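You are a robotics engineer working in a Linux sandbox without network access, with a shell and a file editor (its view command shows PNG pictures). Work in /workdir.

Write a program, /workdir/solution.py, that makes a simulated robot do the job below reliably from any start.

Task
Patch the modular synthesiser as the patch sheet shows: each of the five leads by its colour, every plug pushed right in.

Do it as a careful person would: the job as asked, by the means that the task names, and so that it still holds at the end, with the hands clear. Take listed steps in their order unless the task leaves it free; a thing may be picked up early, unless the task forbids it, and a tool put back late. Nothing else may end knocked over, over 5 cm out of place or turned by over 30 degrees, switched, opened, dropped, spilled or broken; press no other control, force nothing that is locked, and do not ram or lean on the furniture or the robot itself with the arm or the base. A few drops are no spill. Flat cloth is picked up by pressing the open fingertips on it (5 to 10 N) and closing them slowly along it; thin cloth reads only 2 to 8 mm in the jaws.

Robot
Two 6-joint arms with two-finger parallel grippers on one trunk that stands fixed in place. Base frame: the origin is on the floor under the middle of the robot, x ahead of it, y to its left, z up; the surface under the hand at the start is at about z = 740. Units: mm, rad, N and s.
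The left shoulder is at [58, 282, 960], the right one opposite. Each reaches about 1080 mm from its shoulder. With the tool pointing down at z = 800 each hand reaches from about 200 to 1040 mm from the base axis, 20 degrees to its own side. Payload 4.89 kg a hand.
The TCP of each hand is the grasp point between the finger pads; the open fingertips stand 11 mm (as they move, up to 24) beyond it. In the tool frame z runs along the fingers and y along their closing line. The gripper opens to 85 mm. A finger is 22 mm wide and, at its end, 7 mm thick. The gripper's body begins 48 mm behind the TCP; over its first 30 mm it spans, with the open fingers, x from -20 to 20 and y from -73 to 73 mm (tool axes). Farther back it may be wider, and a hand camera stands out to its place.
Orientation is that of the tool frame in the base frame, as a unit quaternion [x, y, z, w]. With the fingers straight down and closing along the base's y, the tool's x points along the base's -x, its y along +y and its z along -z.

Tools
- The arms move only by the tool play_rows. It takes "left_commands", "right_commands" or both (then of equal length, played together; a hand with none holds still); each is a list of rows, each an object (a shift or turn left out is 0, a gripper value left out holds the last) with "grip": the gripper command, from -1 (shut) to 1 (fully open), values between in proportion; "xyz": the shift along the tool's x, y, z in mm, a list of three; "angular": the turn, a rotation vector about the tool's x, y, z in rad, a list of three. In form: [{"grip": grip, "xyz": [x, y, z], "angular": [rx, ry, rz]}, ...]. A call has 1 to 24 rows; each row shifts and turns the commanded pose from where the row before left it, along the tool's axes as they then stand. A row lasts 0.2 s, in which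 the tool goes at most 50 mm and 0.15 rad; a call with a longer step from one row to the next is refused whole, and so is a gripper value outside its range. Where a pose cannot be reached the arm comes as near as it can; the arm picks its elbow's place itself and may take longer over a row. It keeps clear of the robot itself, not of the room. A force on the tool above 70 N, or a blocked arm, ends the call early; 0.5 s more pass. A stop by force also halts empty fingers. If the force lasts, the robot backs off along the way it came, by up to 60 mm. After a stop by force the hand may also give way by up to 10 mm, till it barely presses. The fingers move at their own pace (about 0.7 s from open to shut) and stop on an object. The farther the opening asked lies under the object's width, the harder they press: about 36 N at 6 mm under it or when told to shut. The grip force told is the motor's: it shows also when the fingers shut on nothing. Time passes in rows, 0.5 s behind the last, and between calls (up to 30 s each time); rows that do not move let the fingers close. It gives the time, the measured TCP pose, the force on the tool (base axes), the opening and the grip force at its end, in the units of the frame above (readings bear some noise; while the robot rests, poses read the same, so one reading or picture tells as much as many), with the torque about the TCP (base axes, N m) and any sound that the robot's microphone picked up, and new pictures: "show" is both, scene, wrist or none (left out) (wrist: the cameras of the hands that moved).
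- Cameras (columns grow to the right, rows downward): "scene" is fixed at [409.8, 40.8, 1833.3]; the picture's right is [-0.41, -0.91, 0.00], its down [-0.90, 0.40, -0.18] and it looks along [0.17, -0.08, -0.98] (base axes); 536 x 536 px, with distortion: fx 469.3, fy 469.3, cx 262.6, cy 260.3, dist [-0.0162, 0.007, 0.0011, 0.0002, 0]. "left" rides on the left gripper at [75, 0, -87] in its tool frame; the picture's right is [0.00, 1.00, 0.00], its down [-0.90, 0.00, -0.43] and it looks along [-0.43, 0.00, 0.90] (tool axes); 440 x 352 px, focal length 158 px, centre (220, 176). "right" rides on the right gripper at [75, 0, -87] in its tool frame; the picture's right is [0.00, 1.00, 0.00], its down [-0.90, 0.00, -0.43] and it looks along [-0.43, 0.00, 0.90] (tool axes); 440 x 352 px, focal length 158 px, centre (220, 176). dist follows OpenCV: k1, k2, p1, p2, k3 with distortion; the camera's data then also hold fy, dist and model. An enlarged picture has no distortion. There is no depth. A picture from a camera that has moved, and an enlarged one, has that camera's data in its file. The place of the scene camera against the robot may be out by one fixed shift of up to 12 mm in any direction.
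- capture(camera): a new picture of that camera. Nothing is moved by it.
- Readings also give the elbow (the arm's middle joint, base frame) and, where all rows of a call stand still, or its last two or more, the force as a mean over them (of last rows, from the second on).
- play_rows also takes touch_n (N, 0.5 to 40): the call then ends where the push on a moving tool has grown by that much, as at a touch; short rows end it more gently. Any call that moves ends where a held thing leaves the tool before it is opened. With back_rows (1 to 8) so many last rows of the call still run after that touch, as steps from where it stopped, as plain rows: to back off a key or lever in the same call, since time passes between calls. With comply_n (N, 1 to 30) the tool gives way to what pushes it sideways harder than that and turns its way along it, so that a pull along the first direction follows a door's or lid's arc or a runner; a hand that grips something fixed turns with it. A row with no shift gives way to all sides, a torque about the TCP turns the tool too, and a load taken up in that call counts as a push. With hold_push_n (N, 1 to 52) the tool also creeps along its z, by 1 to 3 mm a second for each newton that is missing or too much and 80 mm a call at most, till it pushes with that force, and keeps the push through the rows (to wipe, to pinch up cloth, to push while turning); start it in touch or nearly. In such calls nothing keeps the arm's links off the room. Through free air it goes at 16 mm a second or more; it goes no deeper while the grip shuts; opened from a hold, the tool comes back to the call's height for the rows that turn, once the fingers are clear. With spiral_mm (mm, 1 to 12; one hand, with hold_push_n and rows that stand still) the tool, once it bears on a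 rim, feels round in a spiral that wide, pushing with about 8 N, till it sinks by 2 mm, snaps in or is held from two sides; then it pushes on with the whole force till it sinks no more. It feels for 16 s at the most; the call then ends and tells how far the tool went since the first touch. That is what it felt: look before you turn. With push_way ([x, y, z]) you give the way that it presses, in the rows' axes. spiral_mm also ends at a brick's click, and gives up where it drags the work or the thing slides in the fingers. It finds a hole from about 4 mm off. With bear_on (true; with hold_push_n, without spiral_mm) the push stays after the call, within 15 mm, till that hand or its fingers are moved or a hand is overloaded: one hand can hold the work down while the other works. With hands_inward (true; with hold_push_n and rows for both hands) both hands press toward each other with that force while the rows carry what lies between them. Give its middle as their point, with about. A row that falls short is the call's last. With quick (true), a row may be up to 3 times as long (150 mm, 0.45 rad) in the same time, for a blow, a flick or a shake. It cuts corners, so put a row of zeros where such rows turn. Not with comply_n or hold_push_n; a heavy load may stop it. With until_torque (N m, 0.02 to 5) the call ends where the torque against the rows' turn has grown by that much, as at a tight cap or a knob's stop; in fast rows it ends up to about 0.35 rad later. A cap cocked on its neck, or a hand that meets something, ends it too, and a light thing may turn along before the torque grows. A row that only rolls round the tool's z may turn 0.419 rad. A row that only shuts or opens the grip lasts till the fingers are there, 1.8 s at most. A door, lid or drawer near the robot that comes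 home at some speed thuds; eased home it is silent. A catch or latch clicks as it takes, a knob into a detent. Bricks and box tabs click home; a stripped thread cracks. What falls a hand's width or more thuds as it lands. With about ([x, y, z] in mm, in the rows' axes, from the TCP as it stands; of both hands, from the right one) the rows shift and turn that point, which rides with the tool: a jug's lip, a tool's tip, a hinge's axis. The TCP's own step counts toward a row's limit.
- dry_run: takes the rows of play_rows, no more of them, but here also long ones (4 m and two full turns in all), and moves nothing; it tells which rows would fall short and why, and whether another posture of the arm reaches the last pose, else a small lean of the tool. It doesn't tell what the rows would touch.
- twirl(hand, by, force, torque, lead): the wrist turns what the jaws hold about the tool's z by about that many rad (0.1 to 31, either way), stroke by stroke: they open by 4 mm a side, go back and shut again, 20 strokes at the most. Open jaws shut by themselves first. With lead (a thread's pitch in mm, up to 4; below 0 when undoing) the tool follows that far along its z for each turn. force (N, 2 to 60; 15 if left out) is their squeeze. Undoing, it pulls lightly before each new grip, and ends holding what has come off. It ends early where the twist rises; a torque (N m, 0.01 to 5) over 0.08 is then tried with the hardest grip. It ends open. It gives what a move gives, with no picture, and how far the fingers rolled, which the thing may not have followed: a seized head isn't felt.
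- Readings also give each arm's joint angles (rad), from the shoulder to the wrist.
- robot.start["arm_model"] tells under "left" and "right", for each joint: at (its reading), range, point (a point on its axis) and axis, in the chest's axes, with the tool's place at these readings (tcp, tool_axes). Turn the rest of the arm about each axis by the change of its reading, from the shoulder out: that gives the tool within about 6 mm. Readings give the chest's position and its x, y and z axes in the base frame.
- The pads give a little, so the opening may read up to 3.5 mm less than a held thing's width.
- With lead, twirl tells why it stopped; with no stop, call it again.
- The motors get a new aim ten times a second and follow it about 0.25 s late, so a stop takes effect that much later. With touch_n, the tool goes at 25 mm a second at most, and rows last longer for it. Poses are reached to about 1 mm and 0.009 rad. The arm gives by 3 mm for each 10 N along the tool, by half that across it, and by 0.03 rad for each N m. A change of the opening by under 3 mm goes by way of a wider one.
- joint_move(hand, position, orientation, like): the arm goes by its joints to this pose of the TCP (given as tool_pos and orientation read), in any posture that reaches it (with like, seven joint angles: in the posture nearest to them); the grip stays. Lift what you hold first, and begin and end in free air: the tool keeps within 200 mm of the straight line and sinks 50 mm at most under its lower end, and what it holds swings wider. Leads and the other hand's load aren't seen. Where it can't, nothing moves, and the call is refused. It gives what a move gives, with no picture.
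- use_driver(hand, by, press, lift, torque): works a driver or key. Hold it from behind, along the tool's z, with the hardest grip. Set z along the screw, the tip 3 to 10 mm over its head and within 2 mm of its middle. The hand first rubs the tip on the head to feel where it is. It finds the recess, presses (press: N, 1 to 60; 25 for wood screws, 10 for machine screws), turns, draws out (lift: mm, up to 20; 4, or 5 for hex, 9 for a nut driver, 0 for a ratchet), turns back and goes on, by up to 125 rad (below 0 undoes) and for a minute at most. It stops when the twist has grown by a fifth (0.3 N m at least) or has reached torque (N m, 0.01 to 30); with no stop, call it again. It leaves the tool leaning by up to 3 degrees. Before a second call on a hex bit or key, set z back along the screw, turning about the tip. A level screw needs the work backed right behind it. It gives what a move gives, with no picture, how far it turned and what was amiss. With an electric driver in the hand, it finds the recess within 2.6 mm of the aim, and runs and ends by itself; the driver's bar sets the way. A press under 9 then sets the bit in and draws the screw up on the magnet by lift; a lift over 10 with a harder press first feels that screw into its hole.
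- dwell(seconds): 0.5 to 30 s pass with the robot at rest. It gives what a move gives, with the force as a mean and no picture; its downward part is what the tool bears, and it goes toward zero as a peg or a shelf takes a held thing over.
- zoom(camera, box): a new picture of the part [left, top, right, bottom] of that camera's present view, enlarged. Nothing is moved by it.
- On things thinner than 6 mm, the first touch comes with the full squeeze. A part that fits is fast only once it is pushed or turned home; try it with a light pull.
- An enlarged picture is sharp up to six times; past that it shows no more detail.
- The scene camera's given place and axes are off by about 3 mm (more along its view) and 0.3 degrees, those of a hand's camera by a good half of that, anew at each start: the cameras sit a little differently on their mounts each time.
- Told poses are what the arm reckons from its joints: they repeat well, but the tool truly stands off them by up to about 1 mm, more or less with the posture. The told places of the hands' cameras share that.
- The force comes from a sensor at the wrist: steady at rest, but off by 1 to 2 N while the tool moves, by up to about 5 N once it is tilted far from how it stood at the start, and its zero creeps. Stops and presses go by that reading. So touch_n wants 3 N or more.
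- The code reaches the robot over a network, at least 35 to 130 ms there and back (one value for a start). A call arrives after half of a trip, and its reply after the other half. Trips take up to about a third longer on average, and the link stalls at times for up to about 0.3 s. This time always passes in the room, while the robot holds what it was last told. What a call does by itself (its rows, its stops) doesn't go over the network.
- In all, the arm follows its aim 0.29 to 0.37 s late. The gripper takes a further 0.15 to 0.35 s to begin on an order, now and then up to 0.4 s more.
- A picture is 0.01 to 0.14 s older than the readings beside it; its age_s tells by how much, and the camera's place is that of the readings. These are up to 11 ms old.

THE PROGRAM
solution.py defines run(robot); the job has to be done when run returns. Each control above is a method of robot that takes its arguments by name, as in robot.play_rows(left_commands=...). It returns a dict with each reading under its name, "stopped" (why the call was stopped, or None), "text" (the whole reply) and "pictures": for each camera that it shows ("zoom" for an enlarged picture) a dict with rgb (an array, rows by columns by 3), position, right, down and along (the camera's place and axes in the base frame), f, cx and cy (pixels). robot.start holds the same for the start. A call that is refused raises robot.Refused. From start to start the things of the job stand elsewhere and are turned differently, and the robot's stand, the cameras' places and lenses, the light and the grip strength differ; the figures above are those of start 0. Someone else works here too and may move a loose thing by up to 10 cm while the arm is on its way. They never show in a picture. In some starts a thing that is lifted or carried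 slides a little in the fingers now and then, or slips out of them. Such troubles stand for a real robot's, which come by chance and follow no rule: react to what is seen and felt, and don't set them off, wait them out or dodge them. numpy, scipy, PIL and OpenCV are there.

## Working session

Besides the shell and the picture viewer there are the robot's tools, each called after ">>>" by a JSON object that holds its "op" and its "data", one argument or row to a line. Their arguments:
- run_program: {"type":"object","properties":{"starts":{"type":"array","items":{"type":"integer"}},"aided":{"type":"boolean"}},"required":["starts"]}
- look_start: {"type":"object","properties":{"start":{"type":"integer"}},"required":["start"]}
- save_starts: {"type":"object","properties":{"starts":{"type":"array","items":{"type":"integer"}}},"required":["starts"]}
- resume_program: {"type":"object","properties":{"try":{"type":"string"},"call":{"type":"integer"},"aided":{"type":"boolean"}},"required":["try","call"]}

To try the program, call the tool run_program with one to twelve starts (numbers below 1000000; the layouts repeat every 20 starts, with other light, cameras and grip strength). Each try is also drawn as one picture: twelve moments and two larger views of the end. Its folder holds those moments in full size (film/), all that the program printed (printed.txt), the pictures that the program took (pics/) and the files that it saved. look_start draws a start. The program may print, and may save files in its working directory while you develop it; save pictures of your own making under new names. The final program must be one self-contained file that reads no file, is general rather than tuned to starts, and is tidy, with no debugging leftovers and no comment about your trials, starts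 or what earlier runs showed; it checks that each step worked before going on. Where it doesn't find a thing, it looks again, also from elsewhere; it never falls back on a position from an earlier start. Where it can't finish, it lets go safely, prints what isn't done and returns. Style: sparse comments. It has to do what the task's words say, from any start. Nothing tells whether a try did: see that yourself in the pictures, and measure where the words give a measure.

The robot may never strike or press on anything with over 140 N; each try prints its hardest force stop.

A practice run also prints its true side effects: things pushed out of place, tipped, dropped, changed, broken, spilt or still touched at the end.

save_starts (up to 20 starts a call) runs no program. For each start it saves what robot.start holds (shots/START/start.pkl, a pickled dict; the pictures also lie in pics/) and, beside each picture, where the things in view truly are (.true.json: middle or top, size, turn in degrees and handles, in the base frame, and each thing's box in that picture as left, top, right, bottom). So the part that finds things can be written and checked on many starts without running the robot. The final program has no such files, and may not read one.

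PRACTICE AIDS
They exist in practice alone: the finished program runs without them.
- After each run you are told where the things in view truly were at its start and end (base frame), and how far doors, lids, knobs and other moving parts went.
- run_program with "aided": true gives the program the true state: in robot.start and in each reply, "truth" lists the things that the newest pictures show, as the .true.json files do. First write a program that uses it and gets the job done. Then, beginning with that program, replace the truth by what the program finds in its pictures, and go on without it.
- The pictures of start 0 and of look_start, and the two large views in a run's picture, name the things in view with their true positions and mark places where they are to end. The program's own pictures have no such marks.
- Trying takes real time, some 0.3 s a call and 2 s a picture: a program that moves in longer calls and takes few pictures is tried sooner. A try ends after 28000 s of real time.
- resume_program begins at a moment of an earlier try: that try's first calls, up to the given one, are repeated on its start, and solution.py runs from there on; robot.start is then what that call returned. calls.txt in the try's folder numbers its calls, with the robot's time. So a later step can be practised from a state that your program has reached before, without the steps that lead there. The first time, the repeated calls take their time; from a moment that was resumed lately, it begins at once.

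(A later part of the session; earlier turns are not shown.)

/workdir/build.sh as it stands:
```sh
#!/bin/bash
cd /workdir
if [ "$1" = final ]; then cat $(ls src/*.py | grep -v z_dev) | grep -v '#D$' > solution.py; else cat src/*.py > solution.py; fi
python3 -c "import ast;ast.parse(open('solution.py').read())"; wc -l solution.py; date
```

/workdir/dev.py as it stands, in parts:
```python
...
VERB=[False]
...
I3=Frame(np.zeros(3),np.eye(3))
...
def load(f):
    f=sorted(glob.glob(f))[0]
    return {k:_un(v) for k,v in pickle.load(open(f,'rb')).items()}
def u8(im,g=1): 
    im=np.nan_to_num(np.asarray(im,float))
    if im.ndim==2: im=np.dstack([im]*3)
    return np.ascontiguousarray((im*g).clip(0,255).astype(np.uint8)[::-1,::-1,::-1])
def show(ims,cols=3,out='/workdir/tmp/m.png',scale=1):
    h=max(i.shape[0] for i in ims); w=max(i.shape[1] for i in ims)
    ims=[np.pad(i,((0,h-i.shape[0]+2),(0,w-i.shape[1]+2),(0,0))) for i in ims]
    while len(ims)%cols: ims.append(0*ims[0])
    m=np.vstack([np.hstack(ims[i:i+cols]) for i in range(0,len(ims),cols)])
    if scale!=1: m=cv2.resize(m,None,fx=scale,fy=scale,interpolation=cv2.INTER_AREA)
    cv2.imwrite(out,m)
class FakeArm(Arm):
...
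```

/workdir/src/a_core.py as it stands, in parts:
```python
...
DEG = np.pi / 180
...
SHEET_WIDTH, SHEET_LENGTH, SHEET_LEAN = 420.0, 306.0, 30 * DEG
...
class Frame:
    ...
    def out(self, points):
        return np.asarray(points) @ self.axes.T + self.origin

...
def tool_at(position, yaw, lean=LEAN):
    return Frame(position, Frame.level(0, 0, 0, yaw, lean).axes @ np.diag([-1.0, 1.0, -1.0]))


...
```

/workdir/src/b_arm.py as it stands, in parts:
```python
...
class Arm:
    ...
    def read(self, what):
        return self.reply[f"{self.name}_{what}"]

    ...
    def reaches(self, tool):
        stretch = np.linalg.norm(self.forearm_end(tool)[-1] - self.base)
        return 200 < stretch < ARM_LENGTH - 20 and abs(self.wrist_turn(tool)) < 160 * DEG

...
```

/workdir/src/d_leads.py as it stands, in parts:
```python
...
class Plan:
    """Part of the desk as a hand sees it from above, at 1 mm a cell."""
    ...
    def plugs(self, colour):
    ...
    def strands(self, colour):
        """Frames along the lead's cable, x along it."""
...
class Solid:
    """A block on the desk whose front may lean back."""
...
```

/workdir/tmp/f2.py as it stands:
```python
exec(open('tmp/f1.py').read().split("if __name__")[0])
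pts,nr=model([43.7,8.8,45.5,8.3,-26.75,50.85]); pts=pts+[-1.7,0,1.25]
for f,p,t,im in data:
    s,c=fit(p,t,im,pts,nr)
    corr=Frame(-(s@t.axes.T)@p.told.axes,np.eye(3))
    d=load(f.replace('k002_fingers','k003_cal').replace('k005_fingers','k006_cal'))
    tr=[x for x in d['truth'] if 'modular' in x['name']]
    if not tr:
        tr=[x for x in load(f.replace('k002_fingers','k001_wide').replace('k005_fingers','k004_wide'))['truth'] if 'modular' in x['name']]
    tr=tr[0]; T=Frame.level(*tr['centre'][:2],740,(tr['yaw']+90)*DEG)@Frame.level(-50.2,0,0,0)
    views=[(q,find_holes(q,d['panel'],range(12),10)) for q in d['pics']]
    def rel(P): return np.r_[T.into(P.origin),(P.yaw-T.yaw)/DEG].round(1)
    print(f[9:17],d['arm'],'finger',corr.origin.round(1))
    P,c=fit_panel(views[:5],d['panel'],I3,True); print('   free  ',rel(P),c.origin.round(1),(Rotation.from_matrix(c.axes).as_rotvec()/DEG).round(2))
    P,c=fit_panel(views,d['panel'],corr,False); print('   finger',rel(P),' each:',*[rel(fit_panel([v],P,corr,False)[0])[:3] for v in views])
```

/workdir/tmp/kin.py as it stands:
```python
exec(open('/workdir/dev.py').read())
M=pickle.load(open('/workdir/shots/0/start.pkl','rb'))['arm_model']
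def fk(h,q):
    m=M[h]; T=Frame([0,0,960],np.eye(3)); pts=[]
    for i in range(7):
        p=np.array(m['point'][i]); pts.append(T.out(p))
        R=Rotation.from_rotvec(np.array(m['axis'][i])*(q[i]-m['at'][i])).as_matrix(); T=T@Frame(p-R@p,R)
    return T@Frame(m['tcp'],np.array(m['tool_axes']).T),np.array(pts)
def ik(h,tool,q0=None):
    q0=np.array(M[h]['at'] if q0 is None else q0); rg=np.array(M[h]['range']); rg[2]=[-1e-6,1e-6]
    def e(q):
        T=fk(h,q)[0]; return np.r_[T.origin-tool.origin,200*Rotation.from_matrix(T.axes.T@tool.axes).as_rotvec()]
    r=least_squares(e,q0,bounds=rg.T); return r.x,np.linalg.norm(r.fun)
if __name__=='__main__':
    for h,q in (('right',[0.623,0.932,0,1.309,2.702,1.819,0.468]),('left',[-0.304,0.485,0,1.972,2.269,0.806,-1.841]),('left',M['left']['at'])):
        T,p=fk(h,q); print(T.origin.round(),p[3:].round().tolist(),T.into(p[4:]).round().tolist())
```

```bash
cd /workdir && cat > tmp/s1.py <<'E'
import pickle,glob
for r in ('008_start3','008_start0','008_start10','008_start13'):
    last=None; out=[]
    for f in sorted(glob.glob(f'runs/{r}/k*.pkl')):
        t=[(x['centre'][:2],x['yaw']) for x in pickle.load(open(f,'rb'))['truth'] if 'modular' in x['name']]
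        if t and t!=last: out.append((f.split('/')[-1][1:-4],t[0])); last=t
    print(r,out)
st=pickle.load(open('shots/0/start.pkl','rb')); print(st['arm_model']['left']['range'])
E
python3 tmp/s1.py; grep -h -e push -e '==' runs/008_start0/log.txt | cut -c1-150; grep -n -B7 -A2 'force' runs/008_start10/log.txt | cut -c1-230 | head -30
```

```text
008_start3 [('001_wide', ([632.0, 129.0], -80.0)), ('009_plan', ([633.0, 129.0], -80.0)), ('015_plan', ([635.0, 129.0], -81.0))]
008_start0 [('001_wide', ([784.0, 34.0], -84.0)), ('047_plan', ([785.0, 34.0], -84.0)), ('065_final', ([786.0, 34.0], -84.0))]
008_start10 [('001_wide', ([644.0, -18.0], -84.0)), ('018_jacks', ([645.0, -17.0], -85.0)), ('042_wide', ([647.0, -17.0], -85.0)), ('068_final', ([648.0, -17.0], -85.0))]
008_start13 [('001_wide', ([640.0, 82.0], -91.0))]
[[-2.96706, 2.96706], [-1.65806, 1.95477], [0.0, 0.0], [0.03491, 2.86234], [-1.15192, 4.76475], [-2.96706, 2.96706], [-3.05433, 3.05433]]
[29 24s/27] == begin red True 8.5 [630. 298. 745.] 14
[49 56s/79] push 16.0 [ 1.   -0.45 -0.5 ] tcp -23.5   snap
[52 60s/86] == finish red 5
[72 85s/137] push 12.5 [ 1.5  -0.95 -0.5 ] tcp -23.0   snap
[73 86s/140] push 16.4 [ 1.5  -0.95 -0.4 ] tcp -23.0   snap 
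[89 93s/159] == begin green True 8.4 [730. 334. 745.] -23
[109 124s/223] push 16.0 [ 1.   -0.35 -0.6 ] tcp -23.6   snap
[112 128s/231] == finish green 1
[132 153s/285] push 11.8 [ 1.1  -0.65  0.2 ] tcp -24.6   snap
[133 154s/288] push 15.8 [ 1.1  -0.55  0.2 ] tcp -24.5   snap 
[134 155s/290] push 21.8 [ 1.   -0.65  0.  ] tcp -24.5   snap  
[150 162s/309] == begin yellow True 8.3 [ 634. -128.  745.] 12
[170 200s/400]   . l 2 [702.  132.6 803.5] 6 F [-1.6  0.2  0.2] gap 10.0 {'hold_push_n': 12, 'spiral_mm': 4} snap stopped in row 2 (left hand): it san
[171 202s/404] push 10.5 [ 1.1  -0.65 -1.3 ] tcp -22.0   snap 
[172 202s/406] push 17.4 [ 1.3  -0.75 -1.4 ] tcp -21.7   snap  
[175 206s/414] == finish yellow 0
[195 236s/491]   . l 2 [696.6 192.8 803.8] 6 F [-2.1  0.2 -0.5] gap 10.0 {'hold_push_n': 12, 'spiral_mm': 4} snap stopped in row 2 (left hand): it san
[196 237s/495] push 13.9 [ 0.3  -0.65 -1.5 ] tcp -21.4   snap 
[197 238s/498] push 18.4 [ 0.3  -0.65 -1.7 ] tcp -21.3   snap  
[239 270s/558] == begin blue True 8.5 [ 677. -403.  745.] -25
[259 303s/625] push 11.0 [ 0.3  -0.25  0.  ] tcp -23.6   snap
[260 304s/628] push 15.4 [ 0.4  -0.35  0.  ] tcp -23.5   snap 
[261 305s/631] push 18.8 [ 1.2  -0.05 -0.4 ] tcp -22.4   snap  
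[264 309s/638] == finish blue 8
[284 336s/701]   . r 2 [719.9 -48.5 803.5] 6 F [-1.3 -0.5 -2.2] gap 10.0 {'hold_push_n': 12, 'spiral_mm': 4} snap stopped in row 2 (right hand): it sa
[285 338s/704] push 14.8 [ 0.2  -0.55 -0.2 ] tcp -22.4   snap 
[286 338s/706] push 18.8 [ 0.3  -0.45 -0.3 ] tcp -22.2   snap  
[302 345s/722] == begin white True 7.7 [ 811. -289.  745.] -36
[322 376s/782] push 12.8 [ 0.8  -0.55 -1.  ] tcp -24.0   snap
[323 377s/784] push 19.8 [ 0.8  -0.55 -1.2 ] tcp -23.8   snap 
[326 382s/792] == finish white 9
[346 411s/860]   . r 2 [722.8 -79.3 804.1] 6 F [-1.3  1.4 -2.3] gap 9.6 {'hold_push_n': 12, 'spiral_mm': 4} snap stopped in row 2 (right hand): it san
[347 412s/864] push 15.2 [-0.4  -1.15 -0.8 ] tcp -22.3   snap 
[348 413s/868] push 13.8 [ 1.3  -1.55 -1.4 ] tcp -20.5   snap  
[349 414s/872] push 17.2 [ 2.3  -1.35 -1.5 ] tcp -19.4   snap   
24-[29 22s/24]   hold [639. 251. 745.] room 29.5 clear 11 turn 0 True
25-[29 22s/24] == begin green True 8.5 [712. 286. 745.] -14
26-[30 28s/27]   . l 10 [709.4 286.5 835.8] -14 F [ 1.2 -0.1  0.6] gap 40.0   
27-[31 28s/28] keep k004_close
28-[31 28s/28] close green [722.5 282.2 745. ] -14.7 0.97 [([732.0, 320.0, 745.0], -16.0, 90), ([722.0, 284.0, 745.0], -16.0, 90)]
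29-[32 29s/28]   . l 2 [708.4 286.3 787.3] -15 F [1.3 0.3 0.7] gap 16.8   
30-[33 30s/29]   . l 3 [708.5 286.3 771.5] -15 F [1.2 0.5 0.5] gap 16.8 {'touch_n': 6}  
31:[34 32s/30]   . l 8 [708.5 286.2 766.5] -15 F [1.1 0.3 1.2] gap 16.8 {'touch_n': 4}  stopped in row 7 (left hand): the force on the tool changed by as much as was asked; the c
32-[34 32s/30] touch height 0.5
33-[35 34s/32]   . l 1 [708.4 286.2 766.5] -15 F [1.3 0.1 0.6] gap 10.0   
--
63-[59 60s/91] plug green [324.7 196.5 745. ] 113 [0.99 0.99 0.86 0.99]
64-[59 60s/91]   hold [329. 186. 745.] room 29.5 clear 151 turn 144 True
65-[60 65s/95]   . l 18 [330.3 184.7 835.7] 112 F [-0.1  0.1  0. ] gap 40.0   
66-[61 65s/96] keep k010_close
67-[61 65s/96] close green [324.8 197.8 745. ] 113.5 0.97 [([325.0, 198.0, 745.0], -247.0, 90), ([581.0, 22.0, 782.0], 6.0, 90)]
68-[62 66s/98]   . l 2 [331.1 186.5 787.7] 113 F [-0.3  0.2  0.2] gap 16.8   
69-[63 67s/99]   . l 3 [330.8 186.1 772. ] 113 F [-0.5  0.4  0.1] gap 16.8 {'touch_n': 6}  
70:[64 69s/101]   . l 8 [330.7 186.1 766.5] 113 F [-0.8  0.2  1.1] gap 16.8 {'touch_n': 4}  stopped in row 6 (left hand): the force on the tool changed by as much as was asked; the c
71-[64 69s/101] touch height 0.5
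72-[65 71s/103]   . l 1 [330.6 186.1 766.6] 113 F [-0.6  0.3  0.2] gap 10.0   
--
99-[92 90s/156]   hold [639. 251. 745.] room 29.5 clear 10 turn 1 True
100-[92 90s/157] == begin red True 7.4 [639. 251. 745.] -2
101-[93 95s/160]   . l 10 [635.6 252.  835.8] -2 F [0.5 0.6 0.2] gap 40.4   
102-[94 95s/161] keep k016_close
103-[94 95s/161] close red [649.5 250.3 745. ] -2.7 0.95 [([649.0, 252.0, 745.0], -3.0, 90), ([647.0, 214.0, 745.0], -3.0, 90)]
104-[95 96s/162]   . l 2 [634.6 251.2 788.6] -3 F [0.8 0.2 0.2] gap 16.4   
105-[96 97s/164]   . l 3 [634.5 251.4 771.9] -3 F [0.1 1.  0.4] gap 16.4 {'touch_n': 6}  
106:[97 99s/165]   . l 8 [634.8 251.3 766.6] -3 F [1.  0.7 0.7] gap 16.4 {'touch_n': 4}  stopped in row 7 (left hand): the force on the tool changed by as much as was asked; the c
```

```bash
cd /workdir && cat > tmp/v4.py <<'E'
exec(open('dev.py').read())
ims=[]
for r in ('008_start0','008_start10','008_start13'):
  for f in sorted(glob.glob(f'runs/{r}/k*final.pkl')):
    d=load(f); ims.append(u8(d['picture'].rgb))
show(ims,4,scale=0.85)
E
python3 tmp/v4.py
```

```text
(no output)
```

View /workdir/tmp/m.png

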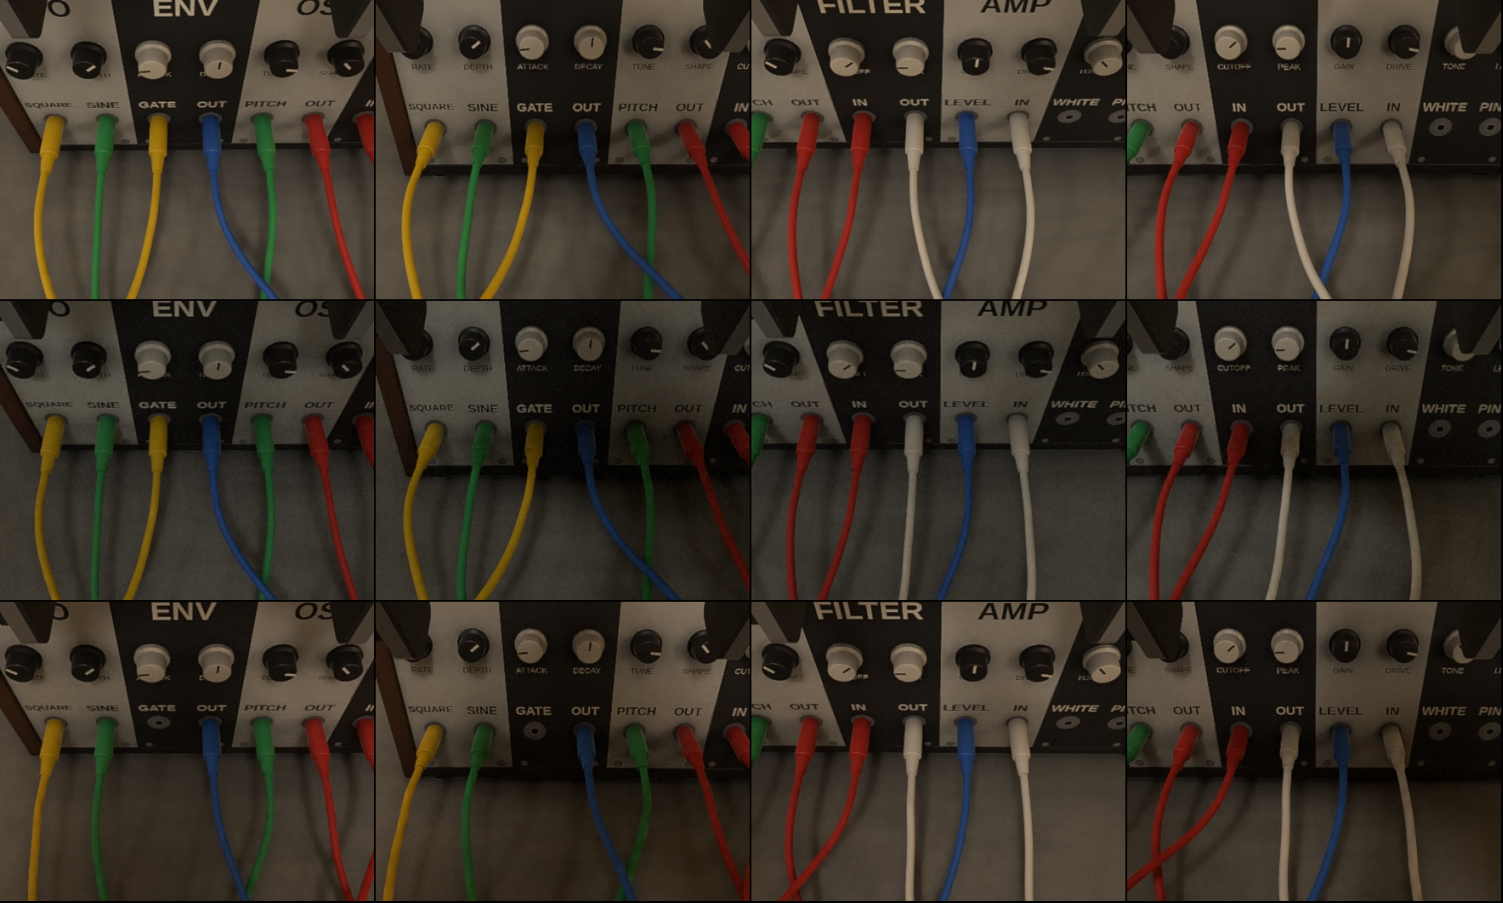

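```bash
cd /workdir
grep -n -B9 -A3 '70 N' runs/008_start10/log.txt | cut -c1-200 | head -30; grep -n '' runs/008_start10/calls.txt | sed -n '150,175p' | cut -c1-250; grep -B8 -A1 'cannot be taken' runs/008_start13/log.txt | head -12 | cut -c1-200
```

```text
172-[156 163s/308]   . l 15 [ 437.1 -254.2  836.3] -84 F [1.2 1.1 0.4] gap 20.0   
173-[157 165s/310]   . l 1 [ 437.  -254.9  788.9] -84 F [1.5 1.3 0.5] gap 10.8   
174-[158 166s/312]   . l 3 [ 437.2 -254.9  772.6] -84 F [0.7 1.1 0.4] gap 10.8 {'touch_n': 6}  
175-[159 168s/317]   . l 8 [ 437.3 -254.6  766.7] -84 F [1.6 1.2 0.7] gap 10.8 {'touch_n': 4}  stopped in row 7 (left hand): the force on the tool changed by as much as was asked; the c
176-[159 168s/317] touch height 0.7
177-[160 170s/320]   . l 1 [ 437.3 -254.6  766.7] -84 F [1.8 1.6 0.4] gap 2.8   
178-[161 171s/324]   . l 3 [ 437.1 -254.7  836.5] -84 F [ 1.   1.2 -0.1] gap 2.8   
179-[162 174s/333]   . l 15 [ 393.4 -258.2 1120.4] -20 F [ 1.1  1.1 -0.4] gap 2.8   
180-[163 179s/347]   . l 20 [ 551.9  232.1 1119.4] -20 F [0.9 0.9 0.2] gap 2.8   
181:[164 183s/360]   . l 21 [456.8 -30.9 766.5] -20 F [0.4 1.1 1.1] gap 2.8   stopped in row 20 (left hand): the force on the tool passed its limit at 70 N (the reading
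182:[164 183s/360] !! TROUBLE the left arm was stopped: stopped in row 20 (left hand): the force on the tool passed its limit at 70 N (the readings are from after the stop); the commanded pose is now 
183-[165 185s/368]   . l 1 [456.7 -30.7 766.6] -20 F [0.  1.1 1. ] gap 10.8   
184-[166 186s/373]   . l 3 [428.8 -20.3 818.2] -20 F [1.5 0.6 0.6] gap 10.8   
185-[167 190s/376]   . l 12 [ 534.   242.2 1221.1] 6 F [-0.1  1.6  0.2] gap 85.2   
150:150 158.0 s zoom
151:151 158.1 s zoom
152:152 158.2 s zoom
153:153 158.4 s zoom
154:154 158.5 s zoom
155:155 158.6 s zoom
156:156 163.4 s play_rows
157:157 165.0 s play_rows
158:158 166.3 s play_rows
159:159 168.4 s play_rows
160:160 169.7 s play_rows
161:161 171.0 s play_rows
162:162 174.1 s play_rows
163:163 178.8 s play_rows
164:164 183.3 s play_rows
165:165 185.0 s play_rows
166:166 186.4 s play_rows
167:167 189.5 s play_rows
168:168 189.8 s zoom
169:169 190.0 s zoom
170:170 190.1 s zoom
171:171 190.2 s zoom
172:172 190.4 s zoom
173:173 190.5 s zoom
174:174 190.7 s zoom
175:175 190.8 s zoom
[349 400s/804]   . r 1 [568.6 250.4 802.7] 0 F [-6.5 -1.9  2. ] gap 10.0   
[350 402s/807]   . r 1 [568.6 250.4 802.8] -1 F [-1.7 -0.4 -0.1] gap 17.5   
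[351 403s/809]   . r 3 [539.7 250.8 853.9] 0 F [-0.8  0.6 -0.5] gap 17.5   
[351 403s/809] == finish yellow 2
[352 406s/811]   . r 8 [ 379.7   55.  1018.4] -1 F [ 0.1  0.2 -0.2] gap 85.2   
[356 406s/813] keep k060_plan
[357 409s/815]   . r 9 [ 552.3 -188.4 1219.2] -1 F [-0.2 -0.1  0.4] gap 85.2   
[369 409s/823] keep k061_plan
[369 409s/823] !! TROUBLE the free yellow plug cannot be taken
[369 409s/823] == finish yellow 2
[370 414s/826]   . r 9 [ 379.5   55.  1018.7] -1 F [-0.8  0.4 -0.1] gap 85.2   
[374 414s/828] keep k062_plan
```

```bash
cd /workdir && grep -v '  \. ' runs/008_start13/log.txt | grep -B22 -m1 'cannot be taken' | cut -c1-200; cat > tmp/v5.py <<'E'
exec(open('dev.py').read())
d=load('runs/008_start13/k060*pkl'); VERB[0]=True
print([(t['name'],t['centre'],t.get('yaw'),t.get('tilt')) for t in d['truth'] if 'yellow' in t['name']])
solids=[Solid(d['solids'][0],-14,112,390,144),Solid(d['solids'][1],0,195,420,265,SHEET_LEAN)]
pl=Plan(FakeArm(d['tool'],d['pics']),d['panel'],solids,d['low'],d['high'])
pl.plugs('yellow')
show([u8(pl.rgb),u8(pl.strength[...,0],255),u8(pl.hidden,255)]+[u8(p.rgb) for p in d['pics']],3)
E
python3 tmp/v5.py
```

```text
[327 366s/746] plug yellow [401.4 -19.7 745. ] -56 [0.94 0.83 0.8  0.95]
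[327 366s/746]   hold [337. -66. 745.] room 29.5 clear 181 turn -120 True
[327 366s/746]   hold [395. -10. 745.] room 8.5 clear 135 turn -106 True
[327 366s/746] == begin yellow True 7.9 [337. -66. 745.] -71
[329 372s/750] keep k055_close
[329 372s/750] close yellow [340.2 -76.6 745. ] -71.5 0.82 [([341.0, -76.0, 745.0], -252.0, 90), ([403.0, -19.0, 745.0], -236.0, 90)]
[332 377s/754] touch height 0.3
[334 379s/756] keep k056_h0
[334 379s/756] inhand [(array([-0.6, -0.1, -0.3]), -181, 90)]
[338 386s/772] hanging [([428.0, 31.0, 1168.0], -181.0, 90), ([347.0, 56.0, 822.0], -13.0, 9)]
[340 390s/780] lay 94 [329.  55. 740.] [([431.0, 230.0, 921.0], -181.0, 90), ([350.0, 82.0, 746.0], -219.0, 86)]
[342 392s/785] keep k057_jacks
[342 392s/785] fit_panel [ 0.39  0.34  0.17 -0.03 -0.   -0.   -0.    0.   -0.    0.  ] rms 0.0 [1]
[343 392s/786] keep k058_h1
[343 392s/786] inhand [(array([ 0.1,  0. , -0.4]), -181, 90)]
[345 394s/791] keep k059_h2
[345 394s/791] inhand [(array([-0.8,  0.4, -1.1]), -180, 90)]
[347 398s/800] push 13.5 [ 1.    1.25 -0.3 ] tcp -22.8   snap
[348 399s/802] push 16.9 [ 1.    1.35 -0.3 ] tcp -22.7   snap 
[351 403s/809] == finish yellow 2
[356 406s/813] keep k060_plan
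[369 409s/823] keep k061_plan
[369 409s/823] !! TROUBLE the free yellow plug cannot be taken
[('yellow patch lead', [445.0, 236.0, 752.0], None, None), ('yellow patch plug', [582.0, 250.0, 782.0], -90.0, 91), ('yellow patch plug', [372.0, 121.0, 746.0], 152.0, 93)]
plug yellow [371.1 120.5 745. ] -119 [0.93 0.85 0.77 0.88]
```

View /workdir/tmp/m.png

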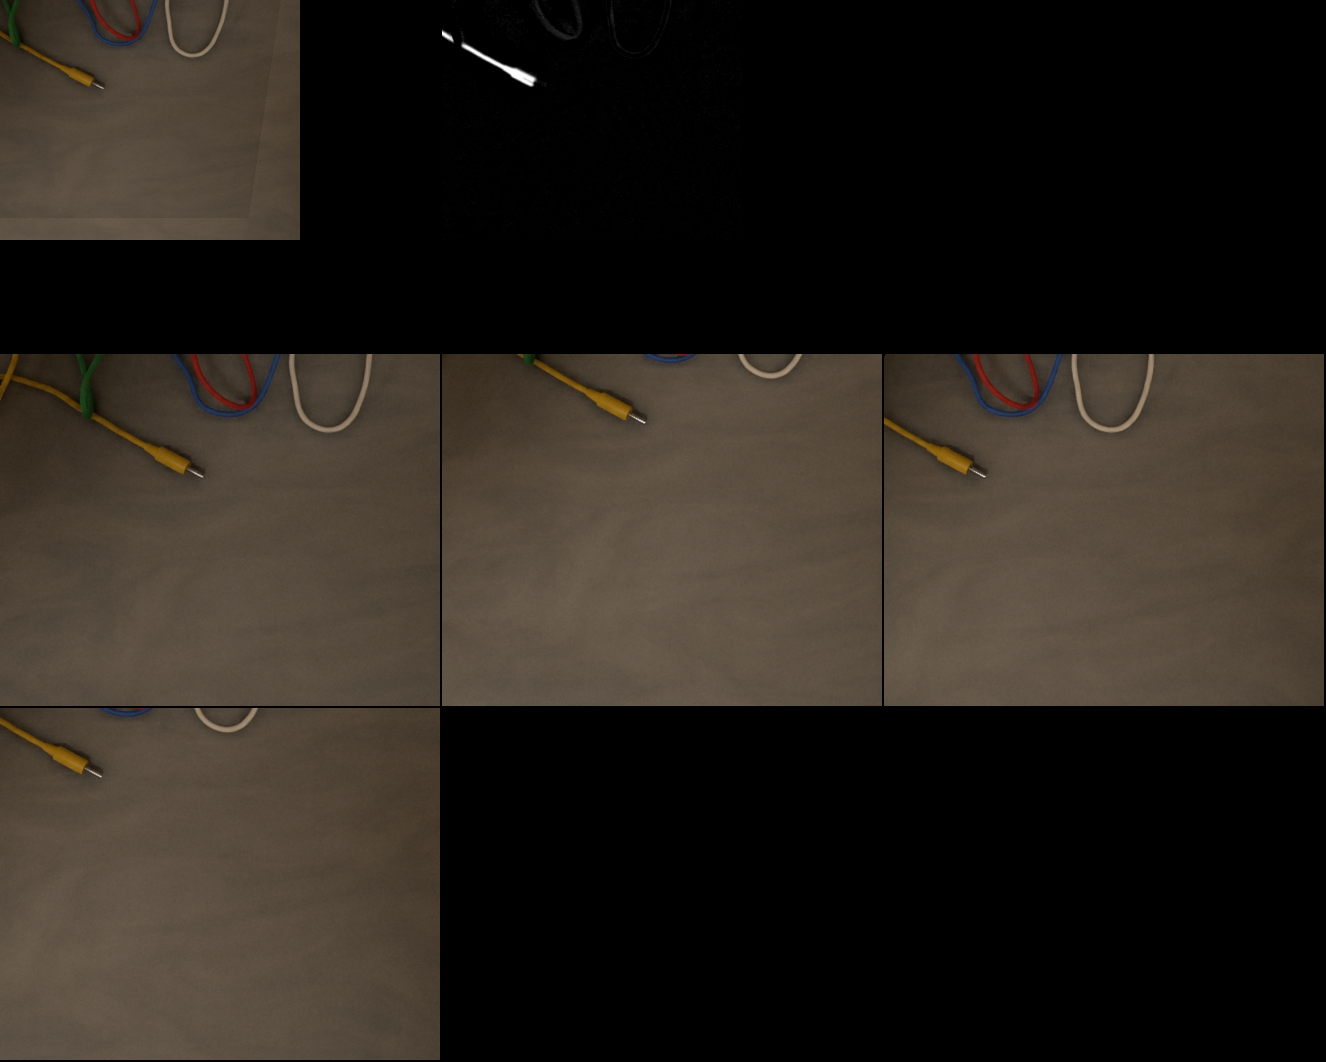

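```bash
cd /workdir && cat >> dev.py <<'E'
def plan_of(f,name='right'):
    d=load(f); solids=[Solid(d['solids'][0],-14,112,390,144),Solid(d['solids'][1],0,195,420,265,SHEET_LEAN)]
    return Plan(FakeArm(d['tool'],d['pics'],name),d['panel'],solids,d['low'],d['high']),d
E
cat > tmp/v5.py <<'E'
exec(open('dev.py').read())
VERB[0]=True
for k in ('060','061'):
    pl,d=plan_of(f'runs/008_start13/k{k}*pkl'); pl.plugs('yellow'); print(len(pl.strands('yellow')))
show([u8(pl.rgb*(1-0.5*pl.hidden[...,None]),1.5),u8(pl.strength[...,0],255)],2,scale=0.8)
E
python3 tmp/v5.py
```

```text
plug yellow [371.1 120.5 745. ] -119 [0.93 0.85 0.77 0.88]
5
36
```

View /workdir/tmp/m.png

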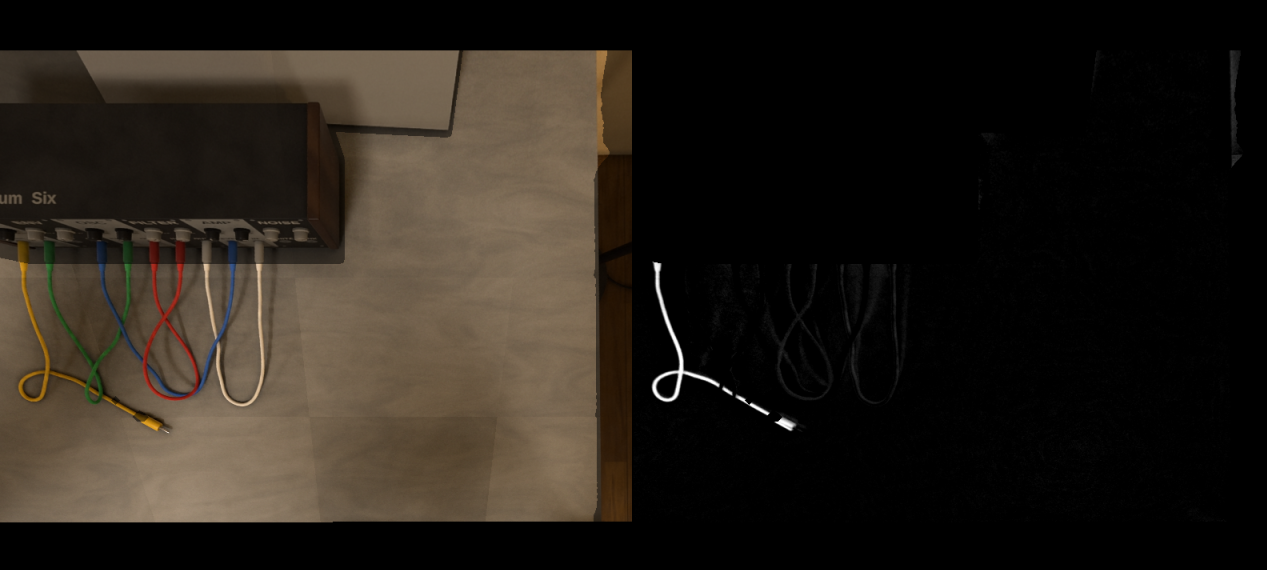

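```bash
cd /workdir && cat > solution.py <<'E'
def run(robot):
    r = robot.dry_run(left_commands=[{"xyz": [0, 0, 40]}, {"xyz": [0, 0, 40]}])
    print({k: v for k, v in r.items() if k != "pictures"})
    r = robot.dry_run(left_commands=[{"xyz": [0, 0, 40]}] + [{"xyz": [0, -48, 0]}] * 12)
    print({k: v for k, v in r.items() if k != "pictures"})
    r = robot.dry_run(left_commands=[{"xyz": [0, 0, -48]}] * 12 + [{"xyz": [0, 0, 48]}] * 12)
    print({k: v for k, v in r.items() if k != "pictures"})
    r = robot.play_rows(left_commands=[{"xyz": [0, 0, -48]}] * 10 + [{"xyz": [0, 0, 48]}] * 5)
    print(r["text"], r["stopped"])
E
```

```text
(no output)
```

>>> {"op": "run_program", "data": {
  "starts": [0],
  "aided": true
}}

```text
start 0: the program ran to its end; ended at 3 s after 4 calls; force stops 0; side effects: none; picture: runs/010_start0/film.png
truly, at the start (base frame, mm): yellow patch lead middle [543.0, -167.0, 742.0]; yellow patch plug middle [647.0, -121.0, 745.0], turned 104.0 degrees; yellow patch plug middle [657.0, -157.0, 745.0], turned 104.0 degrees; green patch lead middle [644.0, 392.0, 742.0]; green patch plug middle [754.0, 366.0, 745.0], turned 68.0 degrees; green patch plug middle [740.0, 331.0, 745.0], turned 68.0 degrees; blue patch lead middle [594.0, -343.0, 742.0]; blue patch plug middle [704.0, -374.0, 745.0], turned 65.0 degrees; blue patch plug middle [688.0, -408.0, 745.0], turned 65.0 degrees; red patch lead middle [538.0, 253.0, 742.0]; red patch plug middle [641.0, 302.0, 745.0], turned 106.0 degrees; red patch plug middle [651.0, 265.0, 745.0], turned 106.0 degrees; white patch lead middle [740.0, -215.0, 742.0]; white patch plug middle [843.0, -265.0, 745.0], turned 54.0 degrees; white patch plug middle [821.0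, -296.0, 745.0], turned 54.0 degrees; modular synthesiser middle [784.0, 34.0, 812.0], turned -84.0 degrees
truly, at the end (base frame, mm): yellow patch lead middle [543.0, -167.0, 742.0]; yellow patch plug middle [647.0, -121.0, 745.0], turned 104.0 degrees; yellow patch plug middle [657.0, -157.0, 745.0], turned 104.0 degrees; green patch lead middle [644.0, 392.0, 742.0]; green patch plug middle [754.0, 366.0, 745.0], turned 68.0 degrees; green patch plug middle [740.0, 331.0, 745.0], turned 68.0 degrees; blue patch lead middle [594.0, -343.0, 742.0]; blue patch plug middle [704.0, -374.0, 745.0], turned 65.0 degrees; blue patch plug middle [688.0, -408.0, 745.0], turned 65.0 degrees; red patch lead middle [538.0, 253.0, 742.0]; red patch plug middle [641.0, 302.0, 745.0], turned 106.0 degrees; red patch plug middle [651.0, 265.0, 745.0], turned 106.0 degrees; white patch lead middle [740.0, -215.0, 742.0]; white patch plug middle [843.0, -265.0, 745.0], turned 54.0 degrees; white patch plug middle [821.0, -296.0, 745.0], turned 54.0 degrees
': 'blue patch lead', 'centre': [594.0, -343.0, 742.0], 'corners': [[520.0, -328.0, 742.0], [667.0, -398.0, 745.0], [683.0, -364.0, 745.0], [530.0, -298.0, 742.0]], 'top_z': 745.0}, {'name': 'blue patch plug', 'centre': [704.0, -374.0, 745.0], 'size': [10.0, 10.0, 48.0], 'yaw': 65.0, 'tilt': 90, 'foot_top_z': [740.0, 750.0]}, {'name': 'blue patch plug', 'centre': [688.0, -408.0, 745.0], 'size': [10.0, 10.0, 48.0], 'yaw': 65.0, 'tilt': 90, 'foot_top_z': [740.0, 750.0]}, {'name': 'red patch lead', 'centre': [538.0, 253.0, 742.0], 'corners': [[462.0, 245.0, 742.0], [471.0, 216.0, 742.0], [629.0, 259.0, 745.0], [618.0, 296.0, 745.0]], 'top_z': 745.0}, {'name': 'red patch plug', 'centre': [641.0, 302.0, 745.0], 'size': [10.0, 10.0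, 48.0], 'yaw': 106.0, 'tilt': 90, 'foot_top_z': [740.0, 750.0]}, {'name': 'red patch plug', 'centre': [651.0, 265.0, 745.0], 'size': [10.0, 10.0, 48.0], 'yaw': 106.0, 'tilt': 90, 'foot_top_z': [740.0, 750.0]}, {'name': 'white patch lead', 'centre': [740.0, -215.0, 742.0], 'corners': [[672.0, -178.0, 742.0], [802.0, -283.0, 745.0], [824.0, -252.0, 745.0], [690.0, -159.0, 742.0]], 'top_z': 745.0}, {'name': 'white patch plug', 'centre': [843.0, -265.0, 745.0], 'size': [10.0, 10.0, 48.0], 'yaw': 54.0, 'tilt': 90, 'foot_top_z': [740.0, 750.0]}, {'name': 'white patch plug', 'centre': [821.0, -296.0, 745.0], 'size': [10.0, 10.0, 48.0], 'yaw': 54.0, 'tilt': 90, 'foot_top_z': [740.0, 750.0]}, {'name': 'modular synthesiser', 'centre': [784.0, 34.0, 812.0], 'size': [390.0, 121.0, 144.0], 'yaw': -84.0, 'tilt': 0, 'foot_top_z': [740.0, 884.0]}]}
time_s: 2.7
left_tool_pos: [632.0, 278.1, 1384.1]
left_orientation: [0.0, 1.0, -0.001, 0.001]
left_force: [-0.1, -0.7, 0.1]
left_torque: [0.1, -0.01, 0.01]
left_finger_gap: 85.2
left_grip_force: 0.0
left_joint angles: [0.012, 0.604, 0.0, 0.03, 0.635, 1.569, 0.014]
left_elbow: [301.1, 410.2, 1310.0]
left hand out of reach, approached as far as the arm can: row 7 (row 7: joint 3 at its end (1 is at the shoulder); short by 35.0 mm and 0.0 rad)
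right_tool_pos: [552.9, -249.5, 1137.6]
right_orientation: [0.0, 1.0, 0.0, 0.0]
right_force: [0.3, 0.7, -0.2]
right_torque: [-0.11, 0.04, 0.0]
right_finger_gap: 85.2
right_grip_force: 0.0
right_joint angles: [0.073, 0.03, 0.0, 1.555, 1.585, 1.571, 0.073]
right_elbow: [72.0, -412.1, 1384.9]
left joints allow a turn about the tool's z of: [2.967, -2.967]
chest position: [-0.0, -0.2, 959.8]
chest axes: [[1.0, 0.0, 0.0001], [0.0, 1.0, 0.0001], [-0.0001, -0.0001, 1.0]] None
```

```bash
cd /workdir && cat runs/010*/printed.txt | cut -c1-1500; ./build.sh
```

```text
{'stopped': None, 'text': 'every row is in reach', 'every row is in reach': '', 'truth': [{'name': 'yellow patch lead', 'centre': [543.0, -167.0, 742.0], 'corners': [[467.0, -173.0, 742.0], [470.0, -201.0, 742.0], [634.0, -163.0, 745.0], [625.0, -126.0, 745.0]], 'top_z': 745.0}, {'name': 'yellow patch plug', 'centre': [647.0, -121.0, 745.0], 'size': [10.0, 10.0, 48.0], 'yaw': 104.0, 'tilt': 90, 'foot_top_z': [740.0, 750.0]}, {'name': 'yellow patch plug', 'centre': [657.0, -157.0, 745.0], 'size': [10.0, 10.0, 48.0], 'yaw': 104.0, 'tilt': 90, 'foot_top_z': [740.0, 750.0]}, {'name': 'green patch lead', 'centre': [644.0, 392.0, 742.0], 'corners': [[569.0, 413.0, 742.0], [719.0, 340.0, 745.0], [733.0, 375.0, 745.0], [582.0, 435.0, 742.0]], 'top_z': 745.0}, {'name': 'green patch plug', 'centre': [754.0, 366.0, 745.0], 'size': [10.0, 10.0, 48.0], 'yaw': 68.0, 'tilt': 90, 'foot_top_z': [740.0, 750.0]}, {'name': 'green patch plug', 'centre': [740.0, 331.0, 745.0], 'size': [10.0, 10.0, 48.0], 'yaw': 68.0, 'tilt': 90, 'foot_top_z': [740.0, 750.0]}, {'name': 'blue patch lead', 'centre': [594.0, -343.0, 742.0], 'corners': [[520.0, -328.0, 742.0], [667.0, -398.0, 745.0], [683.0, -364.0, 745.0], [530.0, -298.0, 742.0]], 'top_z':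 745.0}, {'name': 'blue patch plug', 'centre': [704.0, -374.0, 745.0], 'size': [10.0, 10.0, 48.0], 'yaw': 65.0, 'tilt': 90, 'foot_top_z': [740.0, 750.0]}, {'name': 'blue patch plug', 'centre': [688.0, -408.0, 745.0], 'size': [10.0, 10.0, 48.0], 'yaw': 65.0, 'tilt': 9
{'stopped': None, 'text': 'left hand would fall short: row 12, 13 (row 12: the arm would meet the other arm; short by 48.0 mm and 0.0 rad; no clear posture reaches the last pose from here)', 'left hand would fall short': 'row 12, 13 (row 12: the arm would meet the other arm; short by 48.0 mm and 0.0 rad; no clear posture reaches the last pose from here)', 'truth': [{'name': 'yellow patch lead', 'centre': [543.0, -167.0, 742.0], 'corners': [[467.0, -173.0, 742.0], [470.0, -201.0, 742.0], [634.0, -163.0, 745.0], [625.0, -126.0, 745.0]], 'top_z': 745.0}, {'name': 'yellow patch plug', 'centre': [647.0, -121.0, 745.0], 'size': [10.0, 10.0, 48.0], 'yaw': 104.0, 'tilt': 90, 'foot_top_z': [740.0, 750.0]}, {'name': 'yellow patch plug', 'centre': [657.0, -157.0, 745.0], 'size': [10.0, 10.0, 48.0], 'yaw': 104.0, 'tilt': 90, 'foot_top_z': [740.0, 750.0]}, {'name': 'green patch lead', 'centre': [644.0, 392.0, 742.0], 'corners': [[569.0, 413.0, 742.0], [719.0, 340.0, 745.0], [733.0, 375.0, 745.0], [582.0, 435.0, 742.0]], 'top_z': 745.0}, {'name': 'green patch plug', 'centre': [754.0, 366.0, 745.0], 'size': [10.0, 10.0, 48.0], 'yaw': 68.0, 'tilt': 90, 'foot_top_z': [740.0, 750.0]}, {'name': 'green patch plug', 'centre': [740.0, 331.0, 745.0], 'size': [10.0, 10.0, 48.0], 'yaw': 68.0, 'tilt': 90, 'foot_top_z': [740.0, 750.0]}, {'name': 'blue patch lead', 'centre': [594.0, -343.0, 742.0], 'corners': [[520.0, -328.0, 742.0], [667.0, -398.0, 745.0], [683.0, -364.0, 745.0], [530.0, -298.0, 742.0]
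{'stopped': None, 'text': 'left hand would fall short: row 7, 8, 9, 10, 11, 12 (row 7: joint 3 at its end (1 is at the shoulder); short by 35.0 mm and 0.0 rad; another posture of the arm reaches the last pose)', 'left hand would fall short': 'row 7, 8, 9, 10, 11, 12 (row 7: joint 3 at its end (1 is at the shoulder); short by 35.0 mm and 0.0 rad; another posture of the arm reaches the last pose)', 'truth': [{'name': 'yellow patch lead', 'centre': [543.0, -167.0, 742.0], 'corners': [[467.0, -173.0, 742.0], [470.0, -201.0, 742.0], [634.0, -163.0, 745.0], [625.0, -126.0, 745.0]], 'top_z': 745.0}, {'name': 'yellow patch plug', 'centre': [647.0, -121.0, 745.0], 'size': [10.0, 10.0, 48.0], 'yaw': 104.0, 'tilt': 90, 'foot_top_z': [740.0, 750.0]}, {'name': 'yellow patch plug', 'centre': [657.0, -157.0, 745.0], 'size': [10.0, 10.0, 48.0], 'yaw': 104.0, 'tilt': 90, 'foot_top_z': [740.0, 750.0]}, {'name': 'green patch lead', 'centre': [644.0, 392.0, 742.0], 'corners': [[569.0, 413.0, 742.0], [719.0, 340.0, 745.0], [733.0, 375.0, 745.0], [582.0, 435.0, 742.0]], 'top_z': 745.0}, {'name': 'green patch plug', 'centre': [754.0, 366.0, 745.0], 'size': [10.0, 10.0, 48.0], 'yaw': 68.0, 'tilt': 90, 'foot_top_z': [740.0, 750.0]}, {'name': 'green patch plug', 'centre': [740.0, 331.0, 745.0], 'size': [10.0, 10.0, 48.0], 'yaw': 68.0, 'tilt': 90, 'foot_top_z': [740.0, 750.0]}, {'name': 'blue patch lead', 'centre': [594.0, -343.0, 742.0], 'corners': [[520.0, -328.0, 742.0], [667.0, -398.0, 745.0], [683
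time_s: 2.7
left_tool_pos: [632.0, 278.1, 1384.1]
left_orientation: [0.0, 1.0, -0.001, 0.001]
left_force: [-0.1, -0.7, 0.1]
left_torque: [0.1, -0.01, 0.01]
left_finger_gap: 85.2
left_grip_force: 0.0
left_joint angles: [0.012, 0.604, 0.0, 0.03, 0.635, 1.569, 0.014]
left_elbow: [301.1, 410.2, 1310.0]
left hand out of reach, approached as far as the arm can: row 7 (row 7: joint 3 at its end (1 is at the shoulder); short by 35.0 mm and 0.0 rad)
right_tool_pos: [552.9, -249.5, 1137.6]
right_orientation: [0.0, 1.0, 0.0, 0.0]
right_force: [0.3, 0.7, -0.2]
right_torque: [-0.11, 0.04, 0.0]
right_finger_gap: 85.2
right_grip_force: 0.0
right_joint angles: [0.073, 0.03, 0.0, 1.555, 1.585, 1.571, 0.073]
right_elbow: [72.0, -412.1, 1384.9]
left joints allow a turn about the tool's z of: [2.967, -2.967]
chest position: [-0.0, -0.2, 959.8]
chest axes: [[1.0, 0.0, 0.0001], [0.0, 1.0, 0.0001], [-0.0001, -0.0001, 1.0]] None
980 solution.py
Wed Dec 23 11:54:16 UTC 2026
```

```bash
cd /workdir
cat > tmp/k2.py <<'E'
__name__='x'
exec(open('tmp/kin.py').read())
A=FakeArm(I3,[],'left')
q=None
for z,yaw,x in ((836,-84,437),(946,-84,437),(1050,-45,410),(1120,-20,393),(1150,-9,386),(1190,6,377)):
    T=tool_at([x,-258,z],yaw*DEG); q,e=ik('left',T,q); print(q.round(2),round(e,1),fk('left',q)[1][3:].round().tolist(),A.reaches(T))
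B=FakeArm(I3,[],'right'); q,e=ik('right',B.rest); print(q.round(2),fk('right',q)[1].round().tolist())
for r in ([330,-660,1120],[200,-800,1080],[100,-820,1050]):
  q,e=ik('right',tool_at(r,-40*DEG,0)); print(q.round(2),fk('right',q)[1].round().tolist())
E
python3 tmp/k2.py
```

```text
[ 0.79  0.72  0.    1.62  2.77  1.25 -0.61] 0.0 [[253.0, 215.0, 1279.0], [450.0, 17.0, 1005.0], [360.0, -73.0, 1005.0], [430.0, -187.0, 959.0]] True
[ 0.79  0.56  0.    1.56  2.54  1.25 -0.61] 0.0 [[215.0, 254.0, 1319.0], [450.0, 17.0, 1115.0], [360.0, -73.0, 1115.0], [430.0, -187.0, 1069.0]] True
[0.94 0.44 0.   1.49 2.44 1.65 0.14] 0.0 [[160.0, 270.0, 1345.0], [376.0, -27.0, 1210.0], [273.0, -102.0, 1210.0], [360.0, -208.0, 1173.0]] True
[1.04 0.44 0.   1.28 2.13 1.89 0.62] 0.0 [[146.0, 261.0, 1345.0], [342.0, -73.0, 1289.0], [233.0, -138.0, 1289.0], [326.0, -234.0, 1243.0]] True
[1.07 0.47 0.   1.14 1.94 1.98 0.84] 0.0 [[145.0, 249.0, 1339.0], [333.0, -95.0, 1326.0], [221.0, -156.0, 1326.0], [316.0, -247.0, 1273.0]] True
[1.11 0.54 0.   0.89 1.63 2.06 1.16] 0.0 [[152.0, 221.0, 1324.0], [326.0, -126.0, 1380.0], [213.0, -183.0, 1380.0], [306.0, -265.0, 1313.0]] True
[-1.11 -0.38  0.    1.93  1.55  1.57 -0.76] [[60.0, -420.0, 960.0], [183.0, -358.0, 960.0], [183.0, -358.0, 960.0], [-4.0, -277.0, 1355.0], [172.0, -627.0, 1362.0], [285.0, -571.0, 1362.0], [330.0, -660.0, 1262.0]]
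[-1.11 -0.38  0.    1.93  1.55  1.57 -0.41] [[60.0, -420.0, 960.0], [183.0, -358.0, 960.0], [183.0, -358.0, 960.0], [-4.0, -277.0, 1355.0], [172.0, -627.0, 1362.0], [285.0, -571.0, 1362.0], [330.0, -660.0, 1262.0]]
[-1.56 -0.25  0.    1.95  1.7   1.57 -0.86] [[60.0, -420.0, 960.0], [198.0, -418.0, 960.0], [198.0, -418.0, 960.0], [65.0, -313.0, 1371.0], [71.0, -702.0, 1322.0], [198.0, -700.0, 1322.0], [200.0, -800.0, 1222.0]]
[-1.81 -0.25  0.    2.03  1.78  1.57 -1.11] [[60.0, -420.0, 960.0], [194.0, -453.0, 960.0], [194.0, -453.0, 960.0], [92.0, -320.0, 1372.0], [0.0, -693.0, 1292.0], [124.0, -723.0, 1292.0], [100.0, -820.0, 1192.0]]
```

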